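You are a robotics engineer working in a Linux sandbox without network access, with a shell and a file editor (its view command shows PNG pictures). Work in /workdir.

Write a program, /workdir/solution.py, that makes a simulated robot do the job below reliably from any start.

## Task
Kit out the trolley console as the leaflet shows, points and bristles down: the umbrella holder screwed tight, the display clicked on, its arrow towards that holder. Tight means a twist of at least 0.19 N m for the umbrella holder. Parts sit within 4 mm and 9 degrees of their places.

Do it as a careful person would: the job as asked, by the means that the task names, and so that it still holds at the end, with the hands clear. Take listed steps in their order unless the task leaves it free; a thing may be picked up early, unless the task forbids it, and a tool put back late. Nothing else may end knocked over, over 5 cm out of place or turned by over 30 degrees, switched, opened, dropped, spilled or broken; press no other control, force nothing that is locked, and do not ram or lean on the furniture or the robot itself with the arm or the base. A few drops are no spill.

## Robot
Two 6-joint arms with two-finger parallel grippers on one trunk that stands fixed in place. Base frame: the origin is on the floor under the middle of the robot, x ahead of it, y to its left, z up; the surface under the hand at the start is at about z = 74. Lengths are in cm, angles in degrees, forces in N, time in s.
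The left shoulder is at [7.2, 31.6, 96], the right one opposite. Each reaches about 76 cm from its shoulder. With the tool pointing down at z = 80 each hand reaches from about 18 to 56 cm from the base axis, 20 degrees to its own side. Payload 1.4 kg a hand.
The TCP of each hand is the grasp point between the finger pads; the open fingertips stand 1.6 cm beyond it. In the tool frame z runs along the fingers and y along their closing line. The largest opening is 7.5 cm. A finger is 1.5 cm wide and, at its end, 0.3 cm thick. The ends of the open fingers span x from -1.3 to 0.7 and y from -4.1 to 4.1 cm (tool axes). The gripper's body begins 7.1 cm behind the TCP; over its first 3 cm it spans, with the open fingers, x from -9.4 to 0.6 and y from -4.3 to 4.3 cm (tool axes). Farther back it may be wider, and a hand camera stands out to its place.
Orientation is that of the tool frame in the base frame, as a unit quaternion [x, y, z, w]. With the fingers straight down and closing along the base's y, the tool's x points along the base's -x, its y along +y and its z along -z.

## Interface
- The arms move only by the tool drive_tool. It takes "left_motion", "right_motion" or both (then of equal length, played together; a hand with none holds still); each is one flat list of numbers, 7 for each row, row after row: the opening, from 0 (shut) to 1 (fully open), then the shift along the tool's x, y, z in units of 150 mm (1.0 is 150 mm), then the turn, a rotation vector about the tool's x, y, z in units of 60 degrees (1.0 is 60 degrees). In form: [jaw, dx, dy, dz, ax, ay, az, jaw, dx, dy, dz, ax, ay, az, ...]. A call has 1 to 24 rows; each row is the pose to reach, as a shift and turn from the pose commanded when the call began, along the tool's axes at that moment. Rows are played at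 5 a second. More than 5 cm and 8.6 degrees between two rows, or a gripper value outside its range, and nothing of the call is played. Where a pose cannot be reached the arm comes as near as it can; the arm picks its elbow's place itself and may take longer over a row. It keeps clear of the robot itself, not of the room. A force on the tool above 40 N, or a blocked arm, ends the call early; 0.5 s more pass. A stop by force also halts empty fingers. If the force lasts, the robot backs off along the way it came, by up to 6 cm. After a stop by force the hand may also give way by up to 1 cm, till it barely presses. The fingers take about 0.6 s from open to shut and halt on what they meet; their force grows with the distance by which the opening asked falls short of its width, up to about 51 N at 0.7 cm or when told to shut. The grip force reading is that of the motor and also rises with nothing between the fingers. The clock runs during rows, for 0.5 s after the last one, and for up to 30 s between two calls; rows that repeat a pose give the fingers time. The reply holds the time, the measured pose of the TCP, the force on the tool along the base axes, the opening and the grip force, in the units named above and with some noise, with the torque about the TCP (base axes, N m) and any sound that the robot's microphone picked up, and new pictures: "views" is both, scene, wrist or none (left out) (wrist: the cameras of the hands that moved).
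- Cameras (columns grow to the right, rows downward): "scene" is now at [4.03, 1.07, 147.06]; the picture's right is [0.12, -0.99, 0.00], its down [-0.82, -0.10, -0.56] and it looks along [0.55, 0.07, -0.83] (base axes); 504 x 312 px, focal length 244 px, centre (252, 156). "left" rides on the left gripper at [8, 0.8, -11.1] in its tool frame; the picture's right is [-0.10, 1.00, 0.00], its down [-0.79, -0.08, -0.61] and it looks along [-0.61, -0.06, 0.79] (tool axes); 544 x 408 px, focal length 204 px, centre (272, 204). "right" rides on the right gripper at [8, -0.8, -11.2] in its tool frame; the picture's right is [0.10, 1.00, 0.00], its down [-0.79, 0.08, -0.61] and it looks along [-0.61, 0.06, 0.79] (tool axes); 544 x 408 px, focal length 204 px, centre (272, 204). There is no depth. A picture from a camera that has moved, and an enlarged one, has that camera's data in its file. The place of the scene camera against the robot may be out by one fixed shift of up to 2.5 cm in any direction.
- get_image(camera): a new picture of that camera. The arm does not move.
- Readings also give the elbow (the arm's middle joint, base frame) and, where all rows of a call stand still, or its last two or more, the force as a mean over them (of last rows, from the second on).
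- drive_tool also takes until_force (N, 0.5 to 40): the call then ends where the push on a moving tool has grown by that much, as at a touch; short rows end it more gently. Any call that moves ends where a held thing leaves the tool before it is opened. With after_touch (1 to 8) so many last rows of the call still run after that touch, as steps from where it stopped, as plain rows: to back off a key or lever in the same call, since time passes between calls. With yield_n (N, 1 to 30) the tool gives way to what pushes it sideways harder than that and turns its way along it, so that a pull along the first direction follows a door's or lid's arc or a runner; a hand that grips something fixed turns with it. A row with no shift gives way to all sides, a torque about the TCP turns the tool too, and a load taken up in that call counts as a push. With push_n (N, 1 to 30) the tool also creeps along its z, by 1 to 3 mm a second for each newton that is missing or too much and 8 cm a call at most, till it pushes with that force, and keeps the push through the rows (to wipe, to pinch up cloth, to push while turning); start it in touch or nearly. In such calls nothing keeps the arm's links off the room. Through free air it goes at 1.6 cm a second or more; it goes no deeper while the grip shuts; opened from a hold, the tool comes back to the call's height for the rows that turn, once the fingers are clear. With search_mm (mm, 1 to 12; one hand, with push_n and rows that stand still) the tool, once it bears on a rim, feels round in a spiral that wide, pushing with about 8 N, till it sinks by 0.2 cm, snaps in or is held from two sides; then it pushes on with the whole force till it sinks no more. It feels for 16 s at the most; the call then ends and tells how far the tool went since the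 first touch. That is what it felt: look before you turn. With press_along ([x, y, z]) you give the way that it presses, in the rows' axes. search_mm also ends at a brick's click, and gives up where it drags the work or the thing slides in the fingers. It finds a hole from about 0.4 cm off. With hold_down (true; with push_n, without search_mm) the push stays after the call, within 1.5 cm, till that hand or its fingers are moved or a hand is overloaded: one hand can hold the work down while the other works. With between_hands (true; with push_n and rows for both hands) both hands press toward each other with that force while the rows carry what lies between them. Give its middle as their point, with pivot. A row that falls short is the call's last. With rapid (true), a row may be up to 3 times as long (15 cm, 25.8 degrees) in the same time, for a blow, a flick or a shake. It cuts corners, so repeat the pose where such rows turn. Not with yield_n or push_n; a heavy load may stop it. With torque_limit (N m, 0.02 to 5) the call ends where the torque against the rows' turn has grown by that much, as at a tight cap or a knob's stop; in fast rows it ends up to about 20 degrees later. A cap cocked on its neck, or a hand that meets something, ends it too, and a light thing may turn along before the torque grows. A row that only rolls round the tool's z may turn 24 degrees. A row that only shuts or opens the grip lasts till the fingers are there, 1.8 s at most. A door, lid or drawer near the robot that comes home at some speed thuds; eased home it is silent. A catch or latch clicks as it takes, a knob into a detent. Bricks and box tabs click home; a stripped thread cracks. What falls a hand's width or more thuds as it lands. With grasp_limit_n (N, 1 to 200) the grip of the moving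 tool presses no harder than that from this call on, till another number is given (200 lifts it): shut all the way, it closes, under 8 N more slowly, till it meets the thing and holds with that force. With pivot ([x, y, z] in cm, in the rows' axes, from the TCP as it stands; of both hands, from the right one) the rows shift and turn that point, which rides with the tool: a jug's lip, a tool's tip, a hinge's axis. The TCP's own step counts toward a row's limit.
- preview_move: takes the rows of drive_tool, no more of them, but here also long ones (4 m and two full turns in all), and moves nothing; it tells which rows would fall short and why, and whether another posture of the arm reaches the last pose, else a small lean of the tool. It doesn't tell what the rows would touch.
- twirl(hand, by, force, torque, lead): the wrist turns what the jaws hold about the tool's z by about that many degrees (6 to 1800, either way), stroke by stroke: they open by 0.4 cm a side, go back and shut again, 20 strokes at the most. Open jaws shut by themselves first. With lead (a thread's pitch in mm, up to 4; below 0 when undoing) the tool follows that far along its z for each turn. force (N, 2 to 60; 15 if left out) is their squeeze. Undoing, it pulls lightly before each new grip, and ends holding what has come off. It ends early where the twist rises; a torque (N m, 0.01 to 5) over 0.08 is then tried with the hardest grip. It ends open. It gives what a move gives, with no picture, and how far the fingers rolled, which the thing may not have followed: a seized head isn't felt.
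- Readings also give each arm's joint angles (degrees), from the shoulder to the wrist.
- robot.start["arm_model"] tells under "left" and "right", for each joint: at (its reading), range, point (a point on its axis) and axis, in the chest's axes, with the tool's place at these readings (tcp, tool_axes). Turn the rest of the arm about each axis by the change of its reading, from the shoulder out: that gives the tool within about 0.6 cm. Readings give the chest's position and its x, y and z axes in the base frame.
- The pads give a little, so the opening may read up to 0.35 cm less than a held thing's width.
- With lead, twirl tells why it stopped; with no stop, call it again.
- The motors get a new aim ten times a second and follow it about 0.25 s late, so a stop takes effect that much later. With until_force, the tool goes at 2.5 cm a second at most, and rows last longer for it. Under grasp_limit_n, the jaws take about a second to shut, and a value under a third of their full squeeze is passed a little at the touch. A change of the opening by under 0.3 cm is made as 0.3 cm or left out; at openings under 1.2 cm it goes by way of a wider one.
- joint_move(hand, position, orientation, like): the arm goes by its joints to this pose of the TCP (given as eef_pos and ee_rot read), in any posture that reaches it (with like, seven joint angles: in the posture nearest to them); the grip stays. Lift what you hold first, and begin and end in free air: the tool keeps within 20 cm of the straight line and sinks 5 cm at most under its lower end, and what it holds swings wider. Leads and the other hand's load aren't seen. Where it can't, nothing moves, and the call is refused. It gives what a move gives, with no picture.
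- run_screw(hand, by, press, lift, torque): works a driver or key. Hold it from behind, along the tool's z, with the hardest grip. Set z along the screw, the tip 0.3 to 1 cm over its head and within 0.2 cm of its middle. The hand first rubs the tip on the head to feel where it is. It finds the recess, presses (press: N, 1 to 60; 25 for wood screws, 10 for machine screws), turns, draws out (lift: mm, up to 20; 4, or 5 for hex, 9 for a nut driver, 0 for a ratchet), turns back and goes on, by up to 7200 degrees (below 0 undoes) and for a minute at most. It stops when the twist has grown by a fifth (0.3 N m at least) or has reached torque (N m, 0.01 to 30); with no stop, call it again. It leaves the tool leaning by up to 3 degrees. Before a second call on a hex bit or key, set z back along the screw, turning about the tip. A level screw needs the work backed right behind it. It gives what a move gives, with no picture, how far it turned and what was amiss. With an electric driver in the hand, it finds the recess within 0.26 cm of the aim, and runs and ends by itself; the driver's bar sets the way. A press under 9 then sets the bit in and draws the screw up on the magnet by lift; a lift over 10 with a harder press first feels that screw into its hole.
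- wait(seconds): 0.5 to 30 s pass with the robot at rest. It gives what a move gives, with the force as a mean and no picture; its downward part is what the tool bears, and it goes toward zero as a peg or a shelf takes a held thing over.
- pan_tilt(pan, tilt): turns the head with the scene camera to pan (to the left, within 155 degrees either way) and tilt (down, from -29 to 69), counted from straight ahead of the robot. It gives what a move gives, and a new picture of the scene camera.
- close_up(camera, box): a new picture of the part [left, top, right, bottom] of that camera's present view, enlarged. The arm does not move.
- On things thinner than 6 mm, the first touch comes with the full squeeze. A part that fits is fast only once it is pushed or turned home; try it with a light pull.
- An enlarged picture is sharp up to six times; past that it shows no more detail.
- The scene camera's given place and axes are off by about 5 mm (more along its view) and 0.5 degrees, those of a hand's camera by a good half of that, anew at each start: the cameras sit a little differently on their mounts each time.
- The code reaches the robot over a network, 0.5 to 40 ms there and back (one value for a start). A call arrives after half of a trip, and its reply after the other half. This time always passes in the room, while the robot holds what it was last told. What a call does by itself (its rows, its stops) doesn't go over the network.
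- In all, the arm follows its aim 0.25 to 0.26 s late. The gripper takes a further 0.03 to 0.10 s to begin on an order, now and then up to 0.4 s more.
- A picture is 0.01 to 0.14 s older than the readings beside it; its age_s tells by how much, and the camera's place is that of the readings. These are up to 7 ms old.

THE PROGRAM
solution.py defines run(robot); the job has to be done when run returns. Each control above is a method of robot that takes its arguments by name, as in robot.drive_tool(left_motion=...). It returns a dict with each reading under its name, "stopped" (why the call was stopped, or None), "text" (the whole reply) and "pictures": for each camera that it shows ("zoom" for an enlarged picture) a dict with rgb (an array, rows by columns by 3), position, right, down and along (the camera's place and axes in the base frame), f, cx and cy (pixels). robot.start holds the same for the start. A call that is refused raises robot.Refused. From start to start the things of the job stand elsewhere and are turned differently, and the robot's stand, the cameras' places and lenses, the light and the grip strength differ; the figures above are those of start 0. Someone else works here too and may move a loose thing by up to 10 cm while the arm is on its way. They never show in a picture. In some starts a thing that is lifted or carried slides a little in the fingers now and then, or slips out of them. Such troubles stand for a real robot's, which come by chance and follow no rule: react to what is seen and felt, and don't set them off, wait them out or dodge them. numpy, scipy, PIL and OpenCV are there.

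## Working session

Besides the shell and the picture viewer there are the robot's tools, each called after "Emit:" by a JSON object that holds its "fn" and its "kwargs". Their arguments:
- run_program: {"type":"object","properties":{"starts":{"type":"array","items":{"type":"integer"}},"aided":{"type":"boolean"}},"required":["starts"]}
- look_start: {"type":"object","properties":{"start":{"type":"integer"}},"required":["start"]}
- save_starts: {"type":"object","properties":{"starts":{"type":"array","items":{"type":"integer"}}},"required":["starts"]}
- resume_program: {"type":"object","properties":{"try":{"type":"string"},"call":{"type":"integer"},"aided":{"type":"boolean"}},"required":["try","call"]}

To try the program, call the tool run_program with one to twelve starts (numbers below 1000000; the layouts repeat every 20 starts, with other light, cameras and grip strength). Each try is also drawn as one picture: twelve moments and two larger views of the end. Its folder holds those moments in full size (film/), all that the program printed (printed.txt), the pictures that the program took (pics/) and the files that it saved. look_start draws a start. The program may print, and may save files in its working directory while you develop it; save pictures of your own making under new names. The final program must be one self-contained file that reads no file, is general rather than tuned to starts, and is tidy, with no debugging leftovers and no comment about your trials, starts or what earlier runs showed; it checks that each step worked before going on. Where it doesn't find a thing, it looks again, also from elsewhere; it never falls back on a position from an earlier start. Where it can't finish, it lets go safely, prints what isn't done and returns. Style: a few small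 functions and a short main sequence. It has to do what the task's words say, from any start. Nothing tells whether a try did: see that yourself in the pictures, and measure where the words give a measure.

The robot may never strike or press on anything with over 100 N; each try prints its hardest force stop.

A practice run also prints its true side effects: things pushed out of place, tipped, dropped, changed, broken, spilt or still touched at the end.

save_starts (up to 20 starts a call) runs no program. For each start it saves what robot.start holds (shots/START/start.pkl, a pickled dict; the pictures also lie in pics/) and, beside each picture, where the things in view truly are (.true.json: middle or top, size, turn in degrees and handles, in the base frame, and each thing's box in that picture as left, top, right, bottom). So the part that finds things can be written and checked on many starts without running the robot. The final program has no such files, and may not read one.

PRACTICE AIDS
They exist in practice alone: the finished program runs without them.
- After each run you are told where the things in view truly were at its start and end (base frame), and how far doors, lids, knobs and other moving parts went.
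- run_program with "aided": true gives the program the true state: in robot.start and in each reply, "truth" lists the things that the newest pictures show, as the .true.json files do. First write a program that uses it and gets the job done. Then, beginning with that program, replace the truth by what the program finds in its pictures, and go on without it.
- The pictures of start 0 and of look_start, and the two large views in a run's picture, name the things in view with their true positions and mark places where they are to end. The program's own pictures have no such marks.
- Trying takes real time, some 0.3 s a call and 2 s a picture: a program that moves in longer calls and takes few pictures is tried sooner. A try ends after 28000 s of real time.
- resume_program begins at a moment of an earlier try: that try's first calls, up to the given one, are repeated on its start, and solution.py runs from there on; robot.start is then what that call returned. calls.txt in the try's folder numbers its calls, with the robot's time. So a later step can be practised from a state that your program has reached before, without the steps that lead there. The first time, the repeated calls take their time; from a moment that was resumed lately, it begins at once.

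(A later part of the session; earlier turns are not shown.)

```bash
cd /workdir && cat src/a_geometry.py src/b_shapes.py src/c_kit.py
```

```text
from functools import lru_cache
from itertools import product

import cv2
import numpy as np
from scipy import ndimage
from scipy.linalg import block_diag
from scipy.sparse import csr_matrix
from scipy.sparse.csgraph import dijkstra
from scipy.spatial import ConvexHull, KDTree
from scipy.spatial.transform import Rotation

TABLE = 74.0
GIVE = 0.011  # cm by which a hand gives way to a newton, unseen by the readings
WRIST_GIVE = np.array([0, 0, 0, 5.7, 5.7, 5.7])  # degrees for a N m
TIGHT = 0.45  # N m as read, which includes the wrist's own friction
UP, FLAT = np.array([0.0, 0.0, 1.0]), np.array([1.0, 1.0, 0.0])


# ---------------------------------------------------------------- poses (4 x 4, cm and degrees)

def pose(at=(0, 0, 0), yaw=0.0, pitch=0.0, roll=0.0):
    """The pose turned about z, then y, then x; any of the arguments may be an array."""
    angles = np.stack(np.broadcast_arrays(yaw, pitch, roll, np.asarray(at)[..., 0])[:3], -1)
    T = np.zeros(angles.shape[:-1] + (4, 4))
    T[..., :3, :3] = Rotation.from_euler("ZYX", angles.reshape(-1, 3), True).as_matrix().reshape(T.shape[:-2] + (3, 3))
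    T[..., :3, 3] = at
    T[..., 3, 3] = 1
    return T


inv = np.linalg.inv


def norm(v):
    return np.linalg.norm(v, axis=-1)


def unit(v):
    return v / (norm(v)[..., None] + 1e-12)


def wrap(angle):
    return (angle + 180) % 360 - 180


def carry(T, points):
    """The points (n x 3) in the frame in which T is given."""
    return np.asarray(points) @ np.swapaxes(T[..., :3, :3], -1, -2) + T[..., None, :3, 3]


def shifted(T, by):
    return pose(by) @ T


def yaw_of(T):
    return np.degrees(np.arctan2(T[..., 1, 0], T[..., 0, 0]))


def upright(T, height):
    return pose([T[0, 3], T[1, 3], height], yaw_of(T))


def step(x):
    """The pose for six numbers: a shift and a rotation vector in radians."""
    T = np.eye(4)
    T[:3, :3], T[:3, 3] = Rotation.from_rotvec(x[3:]).as_matrix(), x[:3]
    return T


def step_between(A, B):
    D = inv(A) @ B
    return np.r_[D[:3, 3], Rotation.from_matrix(D[:3, :3]).as_rotvec()]


def spread(shift, turn):
    """The covariance of a step, from deviations in cm and degrees."""
    return np.diag(np.r_[np.ones(3) * shift, np.radians(np.ones(3) * turn)] ** 2 + 1e-10)


def gap_between(A, B):
    """How far two poses lie apart, in cm and in degrees."""
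    x = step_between(A, B)
    return norm(x[:3]), np.degrees(norm(x[3:]))


# ---------------------------------------------------------------- the arms' links

SHOULDER = {"left": np.array([6.0, 30.0, 96.0]), "right": np.array([6.0, -30.0, 96.0])}
SHOULDER_OUT, UPPER_ARM, FOREARM, FOREARM_RISE, WRIST, PALM, PALM_OUT = 2.0, 26.4, 25.22, 13.76, 7.4, 16.65, 4.4
JOINT_RANGE = np.array([[-140, 140], [-40, 118], [24, 175], [-88, 88], [-80, 80], [-118, 118]], float)


def links(side, q):
    """The frames of shoulder, elbow, wrist, palm and tool for six joint angles."""
    q = np.moveaxis(np.asarray(q, float), -1, 0)
    shoulder = pose(SHOULDER[side], q[0]) @ pose([SHOULDER_OUT, 0, 0], pitch=q[1])
    elbow = shoulder @ pose([0, 0, UPPER_ARM], pitch=q[2] - FOREARM_RISE)
    wrist = elbow @ pose([0, 0, FOREARM], pitch=q[3] + FOREARM_RISE)
    palm = wrist @ pose([0, 0, WRIST], roll=q[4])
    return shoulder, elbow, wrist, palm, palm @ pose(yaw=q[5]) @ pose([PALM_OUT, 0, PALM])


def joints(side, T):
    """The joint angles for tool poses, and how far each pose lies beyond the stretched arm."""
    x, z = T[..., :3, 0], T[..., :3, 2]
    palm = T[..., :3, 3] - PALM * z - PALM_OUT * x - SHOULDER[side]
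    out = unit(palm * [1, 1, 0])
    across = np.cross(UP, out)
    dip = np.arctan2((z * out).sum(-1), z[..., 2])
    far = norm(palm[..., :2]) - WRIST * np.sin(dip) - SHOULDER_OUT
    high = palm[..., 2] - WRIST * np.cos(dip)
    stretch = (far ** 2 + high ** 2 - UPPER_ARM ** 2 - FOREARM ** 2) / (2 * UPPER_ARM * FOREARM)
    bend = np.arccos(np.clip(stretch, -1, 1))
    lean = np.arctan2(far, high) - np.arctan2(FOREARM * np.sin(bend), UPPER_ARM + FOREARM * np.cos(bend))
    unrolled = np.cos(dip)[..., None] * out - np.sin(dip)[..., None] * UP
    roll = np.arctan2((np.cross(unrolled, x) * z).sum(-1), (unrolled * x).sum(-1))
    swing = -np.arcsin(np.clip((z * across).sum(-1), -1, 1))
    q = np.stack([np.arctan2(out[..., 1], out[..., 0]), lean, bend, dip - lean - bend, swing, roll], -1)
    return wrap(np.degrees(q) + [0, 0, FOREARM_RISE, -FOREARM_RISE, 0, 0]), np.maximum(stretch - 1, 0)


def off_trunk(side, T):
    """How far the hand's corners keep from the plate that bears the arms, and from the shoulder."""
    corners = carry(T, [(9.5, 0, -11.5), (-4.4, 0, -20)] + [(x, y, -6.3) for x in (-9.4, 0.6) for y in (-5, 5)])
    off_plate = np.maximum(corners[..., 0] - 17, corners[..., 2] - 91.5)
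    return np.minimum(off_plate, norm((corners - SHOULDER[side])[..., :2]) - 9).min(-1)


def tool_pose(at, heading, lean=0.0):
    """Fingers down, the camera on the side opposite to the heading, the tips leaning out along it."""
    return pose(at, heading, 180 - np.asarray(lean))


# ---------------------------------------------------------------- shapes, built from convex solids

def tints(rgb):
    """Brightness and two measures of colour that shading leaves alone."""
    r, g, b = np.moveaxis(np.asarray(rgb, np.float32), -1, 0)
    total = r + g + b + 60
    return np.stack([0.3 * r + 0.59 * g + 0.11 * b + 20, 4 * (r - g) / total, 4 * (g - b) / total], -1)


class Solid:
    """A convex piece in one colour; one without a colour only hides things or is in the way."""

    def __init__(self, points, colour=None):
        hull = ConvexHull(points)
        self.points = hull.points[hull.vertices]
        self.middle = (self.points.min(0) + self.points.max(0)) / 2
        self.radius = norm(self.points - self.middle).max()
        self.tint = np.full(3, np.nan) if colour is None else tints(colour)
        self.planes, plane_of = np.unique(hull.equations.round(5) + 0.0, axis=0, return_inverse=True)
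        ends = np.stack([np.roll(hull.simplices, -1, 1), np.roll(hull.simplices, -2, 1)], -1).reshape(-1, 2)
        sides = np.stack([np.repeat(plane_of, 3), plane_of[hull.neighbors].ravel()], -1)
        ends, sides = hull.points[ends[sides[:, 0] < sides[:, 1]]], sides[sides[:, 0] < sides[:, 1]]
        cuts = np.ceil(norm(ends[:, 1] - ends[:, 0]) / 0.15).astype(int)
        self.edge_sides = np.repeat(sides, cuts, 0)
        self.edge_runs = np.repeat((ends[:, 1] - ends[:, 0]) / cuts[:, None], cuts, 0)
        counts = np.arange(cuts.sum()) - np.repeat(np.cumsum(cuts) - cuts, cuts) + 0.5
        self.edge_points = np.repeat(ends[:, 0], cuts, 0) + counts[:, None] * self.edge_runs

    def outline(self, eye):
        """Points of the outline as seen from the eye, their edges, and the outward directions."""
        facing = self.planes @ np.r_[eye, 1] > 0
        on = facing[self.edge_sides[:, 0]] != facing[self.edge_sides[:, 1]]
        points, runs = self.edge_points[on], self.edge_runs[on]
        outward = np.cross(points - eye, runs)
        return points, runs, outward * np.sign(outward @ (eye - self.points.mean(0)))[:, None]

    def depth(self, eye, rays):
        """How far unit rays from the eye run before they meet the solid."""
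        depth = np.full(len(rays), np.inf)
        near = norm(self.middle - eye) ** 2 - (rays @ (self.middle - eye)) ** 2 < self.radius ** 2
        if near.any():
            slope = rays[near] @ self.planes[:, :3].T + 1e-12
            cut = -(self.planes @ np.r_[eye, 1]) / slope
            enter, leave = np.where(slope < 0, cut, -np.inf).max(1), np.where(slope > 0, cut, np.inf).min(1)
            depth[near] = np.where((enter < leave) & (enter > 0), enter, np.inf)
        return depth

    def distance(self, points, most):
        """Roughly how far points lie outside the solid, counted up to `most`."""
        distance = np.full(len(points), float(most))
        near = ((points > self.points.min(0) - most) & (points < self.points.max(0) + most)).all(1)
        distance[near] = (points[near] @ self.planes[:, :3].T + self.planes[:, 3]).max(1, initial=-np.inf)
        return np.minimum(distance, most)


def turned(profile, colour=None, at=(0, 0), sides=24):
    """A round solid from (radius, height) pairs."""
    a = np.linspace(0, 2 * np.pi, sides, endpoint=False)
    return Solid(np.vstack([np.c_[at[0] + r * np.cos(a), at[1] + r * np.sin(a), z + 0 * a] for r, z in profile]), colour)


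def rod(width, low, high, colour=None, at=(0, 0), sides=24):
    return turned([(width / 2, low), (width / 2, high)], colour, at, sides)


def slab(long, wide, low, high, colour=None, at=(0, 0), corner=0.0, bevel=0.0):
    """A box with rounded upright edges and a bevelled top."""
    a = np.radians(np.concatenate([np.linspace(0.1, 89.9, 8) + 90 * k for k in range(4)]))
    way = np.c_[np.cos(a), np.sin(a)]
    rim = at + corner * way + np.sign(way) * (np.array([long, wide]) / 2 - corner)
    levels = (rim, low), (rim, high - bevel), (rim - bevel * way, high)
    return Solid(np.vstack([np.c_[outline, z + 0 * a] for outline, z in levels]), colour)


def disc(width, thick, height, colour):
    """A disc that stands on its rim."""
    return Solid(carry(pose([0, 0, height], roll=90), rod(width, -thick / 2, thick / 2, sides=36).points), colour)


def surface(solids, spacing):
    """Points spread over the corners, edges and faces of solids."""
    points = [solid.points for solid in solids] + [solid.edge_points for solid in solids]
    for solid in solids:
        grid = np.mgrid[tuple(map(slice, solid.points.min(0), solid.points.max(0) + spacing, [spacing] * 3))].reshape(3, -1).T
        out = grid @ solid.planes[:, :3].T + solid.planes[:, 3]
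        grid = (grid - out.max(1)[:, None] * solid.planes[out.argmax(1), :3])[abs(out.max(1)) < spacing]
        points.append(grid[solid.distance(grid, 1) < 0.01])
    points = np.vstack(points)
    return points[np.unique(np.round(points / spacing), axis=0, return_index=True)[1]]


class Thing:
    """Solids that move together; the pose is kept relative to what the thing stands on or is held by."""

    missing, play = False, spread(0.02 * FLAT, 0.05 * UP)

    def __init__(self, name, solids, local=None, parent=None):
        self.name, self.solids, self.local, self.parent = name, solids, local, parent

    @property
    def pose(self):
        return self.local if self.parent is None else self.parent.pose @ self.local

    @pose.setter
    def pose(self, T):
        self.local = T if self.parent is None else inv(self.parent.pose) @ T

    def attach(self, parent):
        T = self.pose
        self.parent = parent
        self.pose = T


# ---------------------------------------------------------------- the kit

GREY, DARK, BLACK, WHITE, STEEL = (100, 100, 106), (55, 54, 56), (22, 22, 24), (225, 220, 215), (150, 145, 145)
WOOD, WOOD_SIDE, BARE_WOOD, TABLE_TOP = (170, 120, 80), (105, 72, 42), (215, 175, 125), (175, 155, 118)
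ORANGE, YELLOW, GOLD, RED = (245, 115, 50), (235, 210, 50), (215, 165, 35), (185, 35, 30)
PINK, GREEN, BLUE, SCREEN = (215, 50, 95), (35, 100, 55), (45, 80, 165), (200, 205, 160)
DECK, BLOCK_TOP = 3.6, 2.4
TEE_HOLES = [(-5.5 + 2.8 * k, -6.6) for k in range(6)]


def console_solids():
    flat = DECK, DECK + 0.004
    holes = [(1.26, (-5.5, 5.0)), (0.83, (-5.5, 1.2)), (1.67, (7.2, -2.8))] + [(0.6, at) for at in TEE_HOLES]
    slots = [(10.18, 0.35, (1.4, 7.0)), (4.15, 0.5, (-3.8, -3.0)), (4.15, 0.5, (2.2, -3.0)), (1.62, 0.42, (11.2, -6.0)),
             (7.36, 3.95, (1.0, 2.2))]
    return ([slab(27, 17.55, 0.5, DECK - 0.01, DARK, corner=2.2), slab(27, 17.55, DECK - 0.01, DECK, GREY, corner=2.2),
             slab(1.78, 1.78, DECK, DECK + 0.55, ORANGE, (10.4, 0.4), 0.1), rod(0.72, DECK, 4.85, STEEL, (10.6, 5.8))]
            + [rod(4.43, *flat, BLACK, (-10.2, y), 48) for y in (-5.4, 0, 5.4)]
            + [rod(width, *flat, BLACK, at) for width, at in holes]
            + [slab(long, wide, *flat, BLACK, at) for long, wide, at in slots])


def block_solids():
    return [slab(19, 24, 0, BLOCK_TOP - 0.01, WOOD_SIDE), slab(19, 24, BLOCK_TOP - 0.01, BLOCK_TOP, WOOD)]


def ball(colour):
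    return [turned([(2.135 * np.sin(a), 2.135 * (1 - np.cos(a))) for a in np.linspace(0, np.pi, 17)], colour, sides=32)]


def tee(long, colour):
    return [turned([(0.07, 0), (0.275, 0.85), (0.275, long - 0.9)], colour),
            turned([(0.275, long - 0.9), (0.56, long - 0.1), (0.56, long)], colour)]


def chip(colour):
    return [disc(3.98, 0.33, 2.0, colour), disc(2.43, 0.35, 2.0, WHITE)]


def holder():
    return [rod(3.8, 0, 1.6, BLACK, sides=36), turned([(1.7, 1.6), (1.7, 9.4), (1.6, 9.5)], STEEL, sides=36),
            rod(3.0, 9.5, 9.505, BLACK, sides=36)]


def display():
    arrow = Solid([(x, y, z) for x, y in ((-0.67, 0.8), (0.67, 0.8), (0, 1.53)) for z in (1.7, 1.705)], RED)
    return [slab(4.35, 4.35, 0, 1.67, BLACK, corner=0.75, bevel=0.1), slab(3.33, 3.33, 1.67, 1.7, SCREEN), arrow]


def card():
    return [slab(10, 0.18, 0, 11, WHITE), slab(9.96, 0.02, 9.24, 10.93, GREEN, (0, -0.09))]


def finder():
    return ([slab(7.18, 3.77, 0, 9.66, WHITE, corner=0.7, bevel=0.22), slab(5.37, 0.1, 2.97, 7.72, BLACK, (0, -1.89))]
            + [rod(2.36, 9.66, 10.2, BLACK, (x, 0)) for x in (-1.57, 1.57)])


def pen():
    return [turned([(0.35, 0), (0.62, 0.3), (0.62, 6.28)], WHITE), turned([(0.66, 6.28), (0.66, 9.26), (0.58, 9.6)], BLUE)]


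def pencil():
    return [turned([(0.06, 0), (0.36, 1.7)], BARE_WOOD), rod(0.73, 1.7, 8.9, GREEN)]


def cleaner():
    return [rod(1.58, 0, 1.35, WHITE), turned([(0.82, 1.35), (0.82, 3.13), (0.68, 4.82)], GOLD),
            turned([(0.68, 4.82), (0.9, 7.9), (0.76, 9.1)], GOLD)]


def fork():
    prongs = [slab(0.5, 0.26, 0, 3.6, STEEL, (x, 0)) for x in (-0.5, 0.5)]
    return [slab(2.14, 0.82, 3.6, 7.6, RED, corner=0.35, bevel=0.4), *prongs]


ANY_WAY, BY_FACES, BY_SIDES, ONE_WAY = range(0, 360, 15), (0, 180), (0, 90, 180, 270), (0,)


class Part(Thing):
    """A part: where it waits on its block, where it goes on the console, and how wide and high it is gripped."""

    def __init__(self, name, solids, block, at, place, width, height, headings=ANY_WAY, spins=None, rim=DECK):
        super().__init__(name, solids, pose(at), block)
        self.block, self.home, self.place = block, pose(at), pose(place)
        self.width, self.height, self.headings, self.spins = width, height, headings, np.array(spins or headings)
        self.rim, self.clips, self.fast, self.tried = rim, name == "display", rim == DECK, []
        self.rests = [pose()] * (at[2] > 1) + [pose(width / 2 * UP, pitch=90)] * (headings is ANY_WAY and height > 4)
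        self.points = surface(solids, 0.8)
        self.length = max(solid.points[:, 2].max() for solid in solids)

    @property
    def middle(self):
        return carry(self.pose, [self.length / 2 * UP])[0]

    @property
    def lying(self):
        return self.parent is None and self.pose[2, 2] < 0.7

    @property
    def play(self):
        if self.parent is None:
            return spread(0.3, 4)
        return spread(0.4 * FLAT, 3 * UP) if self.home[2, 3] == BLOCK_TOP else spread(0.06 * FLAT, 2.5)

    @property
    def seated(self):
        off, middle = inv(self.place) @ self.local, [self.length / 2 * UP]
        there = self.parent is not None and self.parent.name == "console" and not self.missing
        return there and self.fast and norm(carry(off, middle) - middle)[0] < 0.35 and off[2, 2] > 0.99


def make_parts(gear, tees):
    """The parts in the order of the leaflet."""
    return [
        Part("umbrella holder", holder(), gear, (5.4, -0.4, 2.4), (10.6, 5.8, DECK), 3.4, 8.0, rim=DECK + 1.25),
        Part("display", display(), gear, (5.5, -7.8, 2.4), (10.4, 0.4, DECK), 4.4, 1.2, BY_SIDES, ONE_WAY, DECK + 0.58),
        Part("orange ball", ball(ORANGE), tees, (0, 7.8, 1.87), (-10.2, 5.4, 2.0), 4.27, 2.3),
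        Part("yellow ball", ball(YELLOW), tees, (-6.2, 7.8, 1.87), (-10.2, 0, 2.0), 4.27, 2.3),
        Part("white ball", ball(WHITE), tees, (6.2, 7.8, 1.87), (-10.2, -5.4, 2.0), 4.27, 2.3),
        Part("score card", card(), gear, (3.4, 10.0, 0.4), (1.4, 7.0, 0.8), 0.2, 7.0, BY_FACES, ONE_WAY),
        Part("laser finder", finder(), gear, (-4.3, 2.8, 2.4), (1.0, 2.2, 0.8), 3.8, 7.5, BY_FACES, ONE_WAY),
        Part("marker pen", pen(), tees, (6.6, -4.5, 0.4), (-5.5, 5.0, 0.8), 1.35, 8.0),
        Part("score pencil", pencil(), tees, (2.2, -4.5, 0.4), (-5.5, 1.2, 0.8), 0.7, 7.8),
        Part("blue chip", chip(BLUE), tees, (-4.5, 1.0, 0.4), (2.2, -3.0, 2.0), 0.33, 3.4, BY_FACES),
        Part("red chip", chip(RED), tees, (4.5, 1.0, 0.4), (-3.8, -3.0, 2.0), 0.33, 3.4, BY_FACES),
        Part("groove cleaner", cleaner(), gear, (-0.5, -8.8, 0.4), (7.2, -2.8, 0.8), 1.8, 8.0),
        Part("pitch fork", fork(), gear, (-5.5, -8.8, 0.4), (11.2, -6.0, 0.8), 0.9, 6.4, BY_FACES),
        Part("short tee 1", tee(5.4, PINK), tees, (-2.2, -9.0, 0.4), (*TEE_HOLES[5], 0.8), 1.1, 4.9),
        Part("short tee 2", tee(5.4, PINK), tees, (-6.6, -4.5, 0.4), (*TEE_HOLES[4], 0.8), 1.1, 4.9),
        Part("long tee 1", tee(7.0, WHITE), tees, (6.6, -9.0, 0.4), (*TEE_HOLES[3], 0.8), 1.1, 6.5),
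        Part("long tee 2", tee(7.0, WHITE), tees, (2.2, -9.0, 0.4), (*TEE_HOLES[2], 0.8), 1.1, 6.5),
        Part("long tee 3", tee(7.0, WHITE), tees, (-6.6, -9.0, 0.4), (*TEE_HOLES[1], 0.8), 1.1, 6.5),
        Part("long tee 4", tee(7.0, WHITE), tees, (-2.2, -4.5, 0.4), (*TEE_HOLES[0], 0.8), 1.1, 6.5)]


@lru_cache
def gripper_solids(opening):
    cuts = [(1.35, -0.6, 0.26), (-0.9, -2.7, 0.59), (-5.25, -6.15, 2.36), (-6.3, -9.4, 2.36)]
    fingers = [Solid([(x, s * (opening / 2 + y), z) for z, back, thick in cuts[k:k + 2]
                      for x in (back, 0.6) for y in (0.03 - 0.04 * z, thick)], DARK if k < 2 else None)
               for s in (-1, 1) for k in range(3)]
    return fingers + [slab(10, 8.6, -9, -6.3, at=(-4.4, 0)), rod(6.5, -20, -9, at=(-4.4, 0), sides=8),
                      slab(11, 3, -13.8, -11.2, at=(4.5, 0))]


@lru_cache
def gripper_points(opening, spacing):
    solids = gripper_solids(opening)
    return np.vstack([surface(solids[:6], spacing) + 0.2 * UP, surface(solids[6:], 2.5 * spacing)])
```

```bash
cd /workdir && cat src/d_vision.py src/e_arm.py
```

```text
# ---------------------------------------------------------------- fitting shapes to the edges in pictures

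def given_pose(picture):
    T = np.eye(4)
    axes = np.c_[picture["right"], picture["down"], picture["along"]]
    T[:3, :3], T[:3, 3] = Rotation.from_matrix(axes).as_matrix(), picture["position"]
    return T


class View:
    """A picture, with the pose that its camera is believed to have."""

    def __init__(self, picture, camera):
        self.rgb, self.camera, self.f = picture["rgb"], camera, picture["f"]
        self.centre = np.array([picture["cx"], picture["cy"]]) - 0.5
        self.size = np.array(self.rgb.shape[1::-1])
        self.tints, self.heed, self.slope_maps = tints(self.rgb), 1, {}

    def pixels(self, points):
        p = carry(inv(self.camera), points)
        return p[..., :2] / np.maximum(p[..., 2:], 1e-3) * self.f + self.centre

    def rays(self, pixels):
        return unit(np.c_[(pixels - self.centre) / self.f, np.ones(len(pixels))]) @ self.camera[:3, :3].T

    def shows(self, pixels, border=3):
        return ((pixels > border) & (pixels < self.size - 1 - border)).all(-1)

    def slopes(self, pixels, blur):
        """The change of the tints along the picture's columns and rows."""
        if blur not in self.slope_maps:
            soft = cv2.GaussianBlur(self.tints, (0, 0), blur)
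            scale = np.full_like(soft, 1.25 * np.hypot(blur, 1)) * self.heed
            scale[..., 0] /= cv2.GaussianBlur(soft[..., 0], (0, 0), 6 + 2 * blur)
            self.slope_maps[blur] = [cv2.Sobel(soft, -1, d, 1 - d, ksize=1) * scale for d in (1, 0)]
        pixels = np.clip(pixels, -9, 9999).astype(np.float32)
        return [cv2.remap(m, pixels, None, cv2.INTER_LINEAR) for m in self.slope_maps[blur]]

    def first_met(self, pixels, things):
        """The solid that each pixel shows, and its tint."""
        rays, nearest = self.rays(pixels), np.full(len(pixels), np.inf)
        met, tint = np.zeros(len(pixels), np.int64), np.tile(tints(TABLE_TOP), (len(pixels), 1))
        for thing in things:
            T = inv(thing.pose)
            eye, own_rays = (T @ self.camera)[:3, 3], rays @ T[:3, :3].T
            for solid in thing.solids:
                depth = solid.depth(eye, own_rays)
                nearer = depth < nearest
                nearest[nearer], met[nearer], tint[nearer] = depth[nearer], id(solid), solid.tint
        return met, tint

    def ignore(self, things):
        """Blind the view to the edges of things that are known."""
        met, tint = self.first_met(np.mgrid[:self.size[0], :self.size[1]].T.reshape(-1, 2), things)
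        met, hidden = met.reshape(*self.size[::-1], 1), np.isnan(tint[:, 0]).reshape(*self.size[::-1], 1)
        self.heed = (ndimage.maximum_filter(met, 5) == ndimage.minimum_filter(met, 5)) & ~hidden


class Edges:
    """The points at which a view should show edges of some things, and what lies on both sides."""

    def __init__(self, view, things, others, spacing=4.0):
        self.view = view
        found = []
        for thing in things:
            T = thing.pose
            for solid in thing.solids:
                points, runs, outward = solid.outline((inv(T) @ view.camera)[:3, 3])
                pixels = view.pixels(carry(T, points))
                length = norm(view.pixels(carry(T, points + runs)) - pixels) * view.shows(pixels)
                keep = np.diff(np.floor(np.cumsum(length) / spacing + 0.5), prepend=0) > 0
                found.append((carry(T, points[keep]), outward[keep] @ T[:3, :3].T, np.full(keep.sum(), id(solid))))
        points, outward, solid = (np.concatenate(column) for column in zip(*found))
        normals, pixels, n = unit(outward @ view.camera[:3, :2]), view.pixels(points), len(points)
        met, tint = view.first_met(np.vstack([pixels - 0.8 * normals, pixels + 2 * normals]), [*things, *others])
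        change = np.c_[np.log(tint[n:, 0] / tint[:n, 0]), tint[n:, 1:] - tint[:n, 1:]]
        keep = (met[:n] == solid) & (norm(change) > 0.1)
        self.points, self.normals, self.change = points[keep], normals[keep], change[keep]

    def strength(self, pixels, blur):
        """How well the picture shows the expected edges at these pixels (any number of tries x edges)."""
        along_x, along_y = self.view.slopes(pixels, blur)
        normals, change = self.normals.astype(np.float32), self.change.astype(np.float32)
        slope = along_x * normals[:, :1] + along_y * normals[:, 1:]
        bright = slope[..., 0] * np.where(change[:, 0] < 0, -1, 1).astype(np.float32)
        bright = np.maximum(bright, -bright * np.clip(1.6 - 1.6 * abs(change[:, 0]), 0, 1))
        hue = change[:, 1:] / np.maximum(norm(change[:, 1:]), 0.4)[:, None]
        colour = slope[..., 1] * hue[:, 0] + slope[..., 2] * hue[:, 1]
        return np.maximum(np.hypot(bright, np.maximum(colour, 0)) + np.minimum(colour, 0), 0)

    def score(self, motions, blur):
        """The share of the edges that is seen, for each of many motions of the things."""
        strength = self.strength(self.view.pixels(carry(motions, self.points)), blur)
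        return (strength ** 2 / (strength ** 2 + 0.2 ** 2)).sum(1) / max(len(self.points), 1)

    def offsets(self, motion, reach):
        """How many pixels outward the likeliest edge lies from each point, and how clear it is."""
        steps = np.arange(-np.ceil(reach) - 1, np.ceil(reach) + 2)
        pixels = self.view.pixels(carry(motion, self.points)) + steps[:, None, None] * self.normals
        s = self.strength(pixels, 1.0 if reach < 12 else 2.0)
        peaks = np.where((s[1:-1] > s[:-2]) & (s[1:-1] >= s[2:]), s[1:-1], 0)
        clear = peaks ** 2 / (peaks ** 2 + 0.12 ** 2)
        best = (peaks / (peaks + 0.5) * np.exp(-(steps[1:-1, None] / reach) ** 2)).argmax(0)
        each = np.arange(len(best))
        before, at, after = s[best, each], s[best + 1, each], s[best + 2, each]
        between = np.clip((after - before) / np.maximum(2 * (2 * at - before - after), 1e-6), -0.5, 0.5)
        return steps[best + 1] + between, clear[best, each]

    def leverage(self, motion, frame):
        """By how many pixels each edge moves outward for a small step of the frame."""
        points = carry(motion, self.points)
        p = carry(inv(self.view.camera), points)
        way = np.c_[self.normals, -(self.normals * p[:, :2]).sum(1) / p[:, 2]] * (self.view.f / p[:, 2:])
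        way = way @ self.view.camera[:3, :3].T @ frame[:3, :3]
        return np.c_[way, np.cross(carry(inv(frame), points), way)]


class Fit:
    """The motion of some things, about a frame and within a spread, that lays their edges on the pictures' edges."""

    def __init__(self, views, things, others, frame, doubt):
        self.frame, self.trust = frame, inv(doubt)
        self.x, self.seen, self.count, self.doubt = np.zeros(6), 0.0, 0, doubt
        self.edges = self.edges_at(views, things, others, 6.0)
        if self.edges:
            reach = max(self.blur_of(e, doubt) for e in self.edges)
            results = [self.settle(x, min(2.5 * reach, 6 + reach / 2)) for x in self.guesses(doubt, reach)]
            self.x = max(results, key=lambda r: r[1] - 0.002 * r[0] @ self.trust @ r[0])[0]
            self.edges = self.edges_at(views, things, others, 3.0)
        if self.edges:
            self.x, self.seen, self.doubt = self.settle(self.x, 3)
            self.count = sum(len(e.points) for e in self.edges)

    @property
    def motion(self):
        return self.frame @ step(self.x) @ inv(self.frame)

    def edges_at(self, views, things, others, spacing):
        moved = [Thing(t.name, t.solids, self.motion @ t.pose) for t in things]
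        edges = [Edges(view, moved, others, spacing) for view in views]
        for e in edges:
            e.points = carry(inv(self.motion), e.points)
        return [e for e in edges if len(e.points) > 5]

    def blur_of(self, edges, doubt):
        J = edges.leverage(np.eye(4), self.frame)
        return np.sqrt(np.percentile((J @ doubt * J).sum(1), 75))

    def guesses(self, doubt, reach, tries=2500):
        """A few different steps from which to start."""
        if reach < 2.5:
            return [np.zeros(6)]
        xs = 1.2 * np.random.default_rng(0).standard_normal((tries, 6)) @ np.linalg.cholesky(doubt).T
        motions = np.tile(np.eye(4), (tries, 1, 1))
        motions[:, :3, :3], motions[:, :3, 3] = Rotation.from_rotvec(xs[:, 3:]).as_matrix(), xs[:, :3]
        motions = self.frame @ motions @ inv(self.frame)
        score = sum(e.score(motions, 2.0 if self.blur_of(e, doubt) < 12 else 4.0) * len(e.points) for e in self.edges)
        return [np.zeros(6), *xs[np.argsort(-score)[:5]]]

    def settle(self, x, reach):
        """Gauss-Newton steps with a shrinking search; gives the step, the share of edges seen and the covariance.

        A seventh unknown lets all edges swell by a pixel or so, so that a thin thing's width is not taken for its distance.
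        """
        trust = block_diag(self.trust, 1.0)
        for reach in [r for r in reach * 0.7 ** np.arange(12) if r > 2.5] + [2.5, 2, 2]:
            frame = self.frame @ step(x)
            motion = frame @ inv(self.frame)
            offset, clear = np.hstack([e.offsets(motion, reach) for e in self.edges])
            J = np.c_[np.vstack([e.leverage(motion, frame) for e in self.edges]), np.ones(len(offset))]
            change = np.zeros(7)
            for width in (reach, reach / 2, reach / 3):
                weight = 0.5 * clear / (1 + ((offset - J @ change) / width) ** 2) ** 2 / width ** 2
                normal = J.T * weight @ J / 4 + trust
                change = np.linalg.solve(normal, J.T * weight @ offset / 4 - trust[:, :6] @ x)
            x = step_between(self.frame, frame @ step(change[:6]))
        agree = clear * np.exp(-((offset - J @ change) / 1.5) ** 2)
        return x, agree.mean(), inv(normal)[:6, :6]


# ---------------------------------------------------------------- an arm that learns how its readings err

class Trouble(Exception):
    """A step did not work."""


class Missing(Trouble):
    """A thing is not where it was believed to be."""

    def __init__(self, thing):
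        super().__init__(f"the {thing.name} is not where it was")
        thing.missing = True


class Arm:
    """Moves in true poses. Its errors are six joint offsets, a shift of the arm, and a rest that holds nearby."""

    NEARBY = spread(0.4, 0.7)

    def __init__(self, robot, side):
        self.robot, self.side, self.jaw, self.held = robot, side, 7.5, None
        self.errors = np.zeros(15)
        self.doubt = np.diag(np.r_[0.6, 1.2, 3, 4.5, 1.8, 2.2, 0.7, 0.7, 0.6, np.zeros(6)] ** 2)
        self.doubt[9:, 9:] = self.NEARBY
        self.hand = Thing("hand", [])
        self.limbs = [Thing("limb", [rod(8, -3, long + 3, sides=8)]) for long in (UPPER_ARM, FOREARM, WRIST)]
        self.take(robot.start)
        self.command, self.seen_at = self.read, self.pose
        self.given_mount = self.mount = inv(self.read) @ given_pose(robot.start["pictures"][side])
        outward = 1 if side == "left" else -1
        self.rest_pose = tool_pose([22, 50 * outward, 100], 50 * outward, 15)

    def take(self, reply):
        self.reply = reply
        self.force, self.moment = (np.array(reply[f"{self.side}_{name}"]) for name in ("force", "moment"))
        self.opening = reply[self.side + "_gripper_width"]
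        self.hand.solids = gripper_solids(round(self.opening, 1))
        self.read = pose(reply[self.side + "_eef_pos"])
        self.read[:3, :3] = Rotation.from_quat(reply[self.side + "_ee_rot"]).as_matrix()
        self.refresh()

    def refresh(self):
        for thing, T in zip([*self.limbs, self.hand], self.frames(joints(self.side, self.read)[0])):
            thing.pose = T

    @property
    def pose(self):
        return self.hand.pose

    @property
    def aim(self):
        return self.frames(joints(self.side, self.command)[0])[-1]

    def shift(self, errors):
        middle = np.array([0, 20, 85, 75, 0, 0])
        tools = links(self.side, [middle, middle + errors[:6]])[-1]
        return errors[6:9] + tools[0, :3, 3] - tools[1, :3, 3]

    def frames(self, q, errors=None):
        """The true frames of shoulder, elbow, wrist and tool at these readings of the joints."""
        errors = self.errors if errors is None else errors
        shoulder, elbow, wrist, _, tool = shifted(np.array(links(self.side, q + errors[:6])), self.shift(errors))
        return shoulder, elbow, wrist, tool @ step(errors[9:])

    def angles(self, T):
        """The joint readings for true tool poses, and by how many degrees they keep off their ends."""
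        true, beyond = joints(self.side, shifted(T @ inv(step(self.errors[9:])), -self.shift(self.errors)))
        q = true - self.errors[:6]
        slack = np.minimum(q - JOINT_RANGE[:, 0], JOINT_RANGE[:, 1] - q).min(-1) - 100 * beyond
        return q, np.minimum(slack, 3 * off_trunk(self.side, T))

    def tipped(self, T, degrees):
        """Tool poses with the fingers tipped outward, which spares the arm some reach."""
        out = T[..., :3, 3] - SHOULDER[self.side]
        frame = pose(T[..., :3, 3], np.degrees(np.arctan2(out[..., 1], out[..., 0])))
        return frame @ pose(pitch=-degrees) @ inv(frame) @ T

    def raised(self, T, height):
        """A tool pose so much higher, and tipped outward if the arm does not get there otherwise."""
        options = self.tipped(shifted(T, height * UP), np.linspace(0, 3 * height, 10))
        return next((option for option in options if self.angles(option)[1] > 3), options[-1])

    def braced(self, T, push):
        """The aim that keeps the soft wrist at a tool pose while the fingers push down so hard."""
        q = self.angles(T)[0]
        lever = np.degrees(self.frames(q + np.eye(6))[-1][:, 2, 3] - T[2, 3]) / 100
        return self.frames(q - np.clip(WRIST_GIVE * lever * push, -10, 10))[-1]

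    def see(self, picture):
        """A view from a picture of the hand's camera, which also tells the latest readings."""
        self.read = given_pose(picture) @ inv(self.given_mount)
        if abs(self.force[2]) < 4:  # a free arm rests near its command, the record of which stops put out of step
            self.command = self.command @ step(0.33 * step_between(self.command, self.read))
        self.refresh()
        return View(picture, self.pose @ self.mount)

    def expect(self):
        """The covariance of the true tool pose here, and how that pose changes with the errors."""
        far, turn = gap_between(self.seen_at, self.pose)
        kept = np.r_[np.ones(9), np.full(6, np.exp(-far / 15 - turn / 60))]
        self.errors, self.doubt = self.errors * kept, self.doubt * np.outer(kept, kept)
        self.doubt[9:, 9:] += self.NEARBY * (1.2 - kept[-1] ** 2)
        self.refresh()
        self.seen_at, q = self.pose, joints(self.side, self.read)[0]
        change = np.array([step_between(self.pose, self.frames(q, self.errors + e / 1e3)[-1]) * 1e3 for e in np.eye(15)]).T
        return change @ self.doubt @ change.T, change

    def learn(self, fit, doubt, change):
        """A Kalman update from a fit of standing things: they seem to have moved against the tool's error."""
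        gain = self.doubt @ change.T @ inv(doubt)
        true = inv(fit.motion) @ self.pose
        self.doubt = self.doubt - gain @ (doubt - fit.doubt) @ gain.T
        for _ in range(3):
            self.errors = self.errors + gain @ step_between(self.pose, true)
            self.refresh()

    def drive(self, poses, **how):
        """Play true tool poses as rows; tells why they were stopped, if they were."""
        poses = np.array([*line(self.aim, poses[0], 4), *poses[1:]])
        commands = links(self.side, self.angles(poses)[0])[-1]
        for first in range(0, len(commands), 24):
            chunk = commands[first:first + 24]
            steps = np.array([step_between(self.command, T) for T in chunk])
            rows = np.c_[np.full(len(chunk), self.jaw / 7.5), steps[:, :3] / 15, np.degrees(steps[:, 3:]) / 60]
            self.take(self.robot.drive_tool(**{self.side + "_motion": rows.round(5).ravel().tolist()}, **how))
            self.stopped = self.reply["stopped"] or ("out of reach" in self.reply["text"] and "out of reach")
            self.command = self.read if self.stopped else chunk[-1]
            if self.stopped:
                break
        return self.stopped

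    def sweep(self, way):
        """Follow a finely spaced way of joint readings through free air, gently at both ends."""
        tools = self.frames(way)[-1]
        pace = np.max([np.array(gap_between(A, B)) / [5, 8] for A, B in zip(tools[::10], tools[1::10])])
        self.drive(tools[np.linspace(0, len(tools) - 1, int(1.15 * pace * len(tools)) + 4).round().astype(int)[1:]])
        if self.stopped:
            raise Trouble("the arm was stopped on its way")

    def move(self, goal, speed=8.0, rest=0, **how):
        """A straight move at so many cm a second."""
        return self.drive(line(self.aim, goal, speed / 5) + [goal] * rest, **how)

    def nudge(self, goal, **how):
        """A move that also makes up for how far the tool now stands off its aim."""
        return self.move(goal @ inv(self.pose) @ self.aim, **how)

    def open(self, width):
        self.jaw = float(np.clip(width, 0, 7.5))
        self.drive([self.aim] * 3)

    def holds(self, part):
        return part.width / 8 < self.opening < part.width + 0.3

    def lose(self):
        self.held.attach(None)
        self.held.missing, self.held = True, None


def line(start, goal, spacing):
    """Poses on the straight way from one pose to another."""
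    far, turn = gap_between(start, goal)
    count = int(max(far / spacing, turn / min(7, 4 * spacing))) + 1
    return [start @ step(step_between(start, goal) * k / count) for k in range(1, count + 1)]
```

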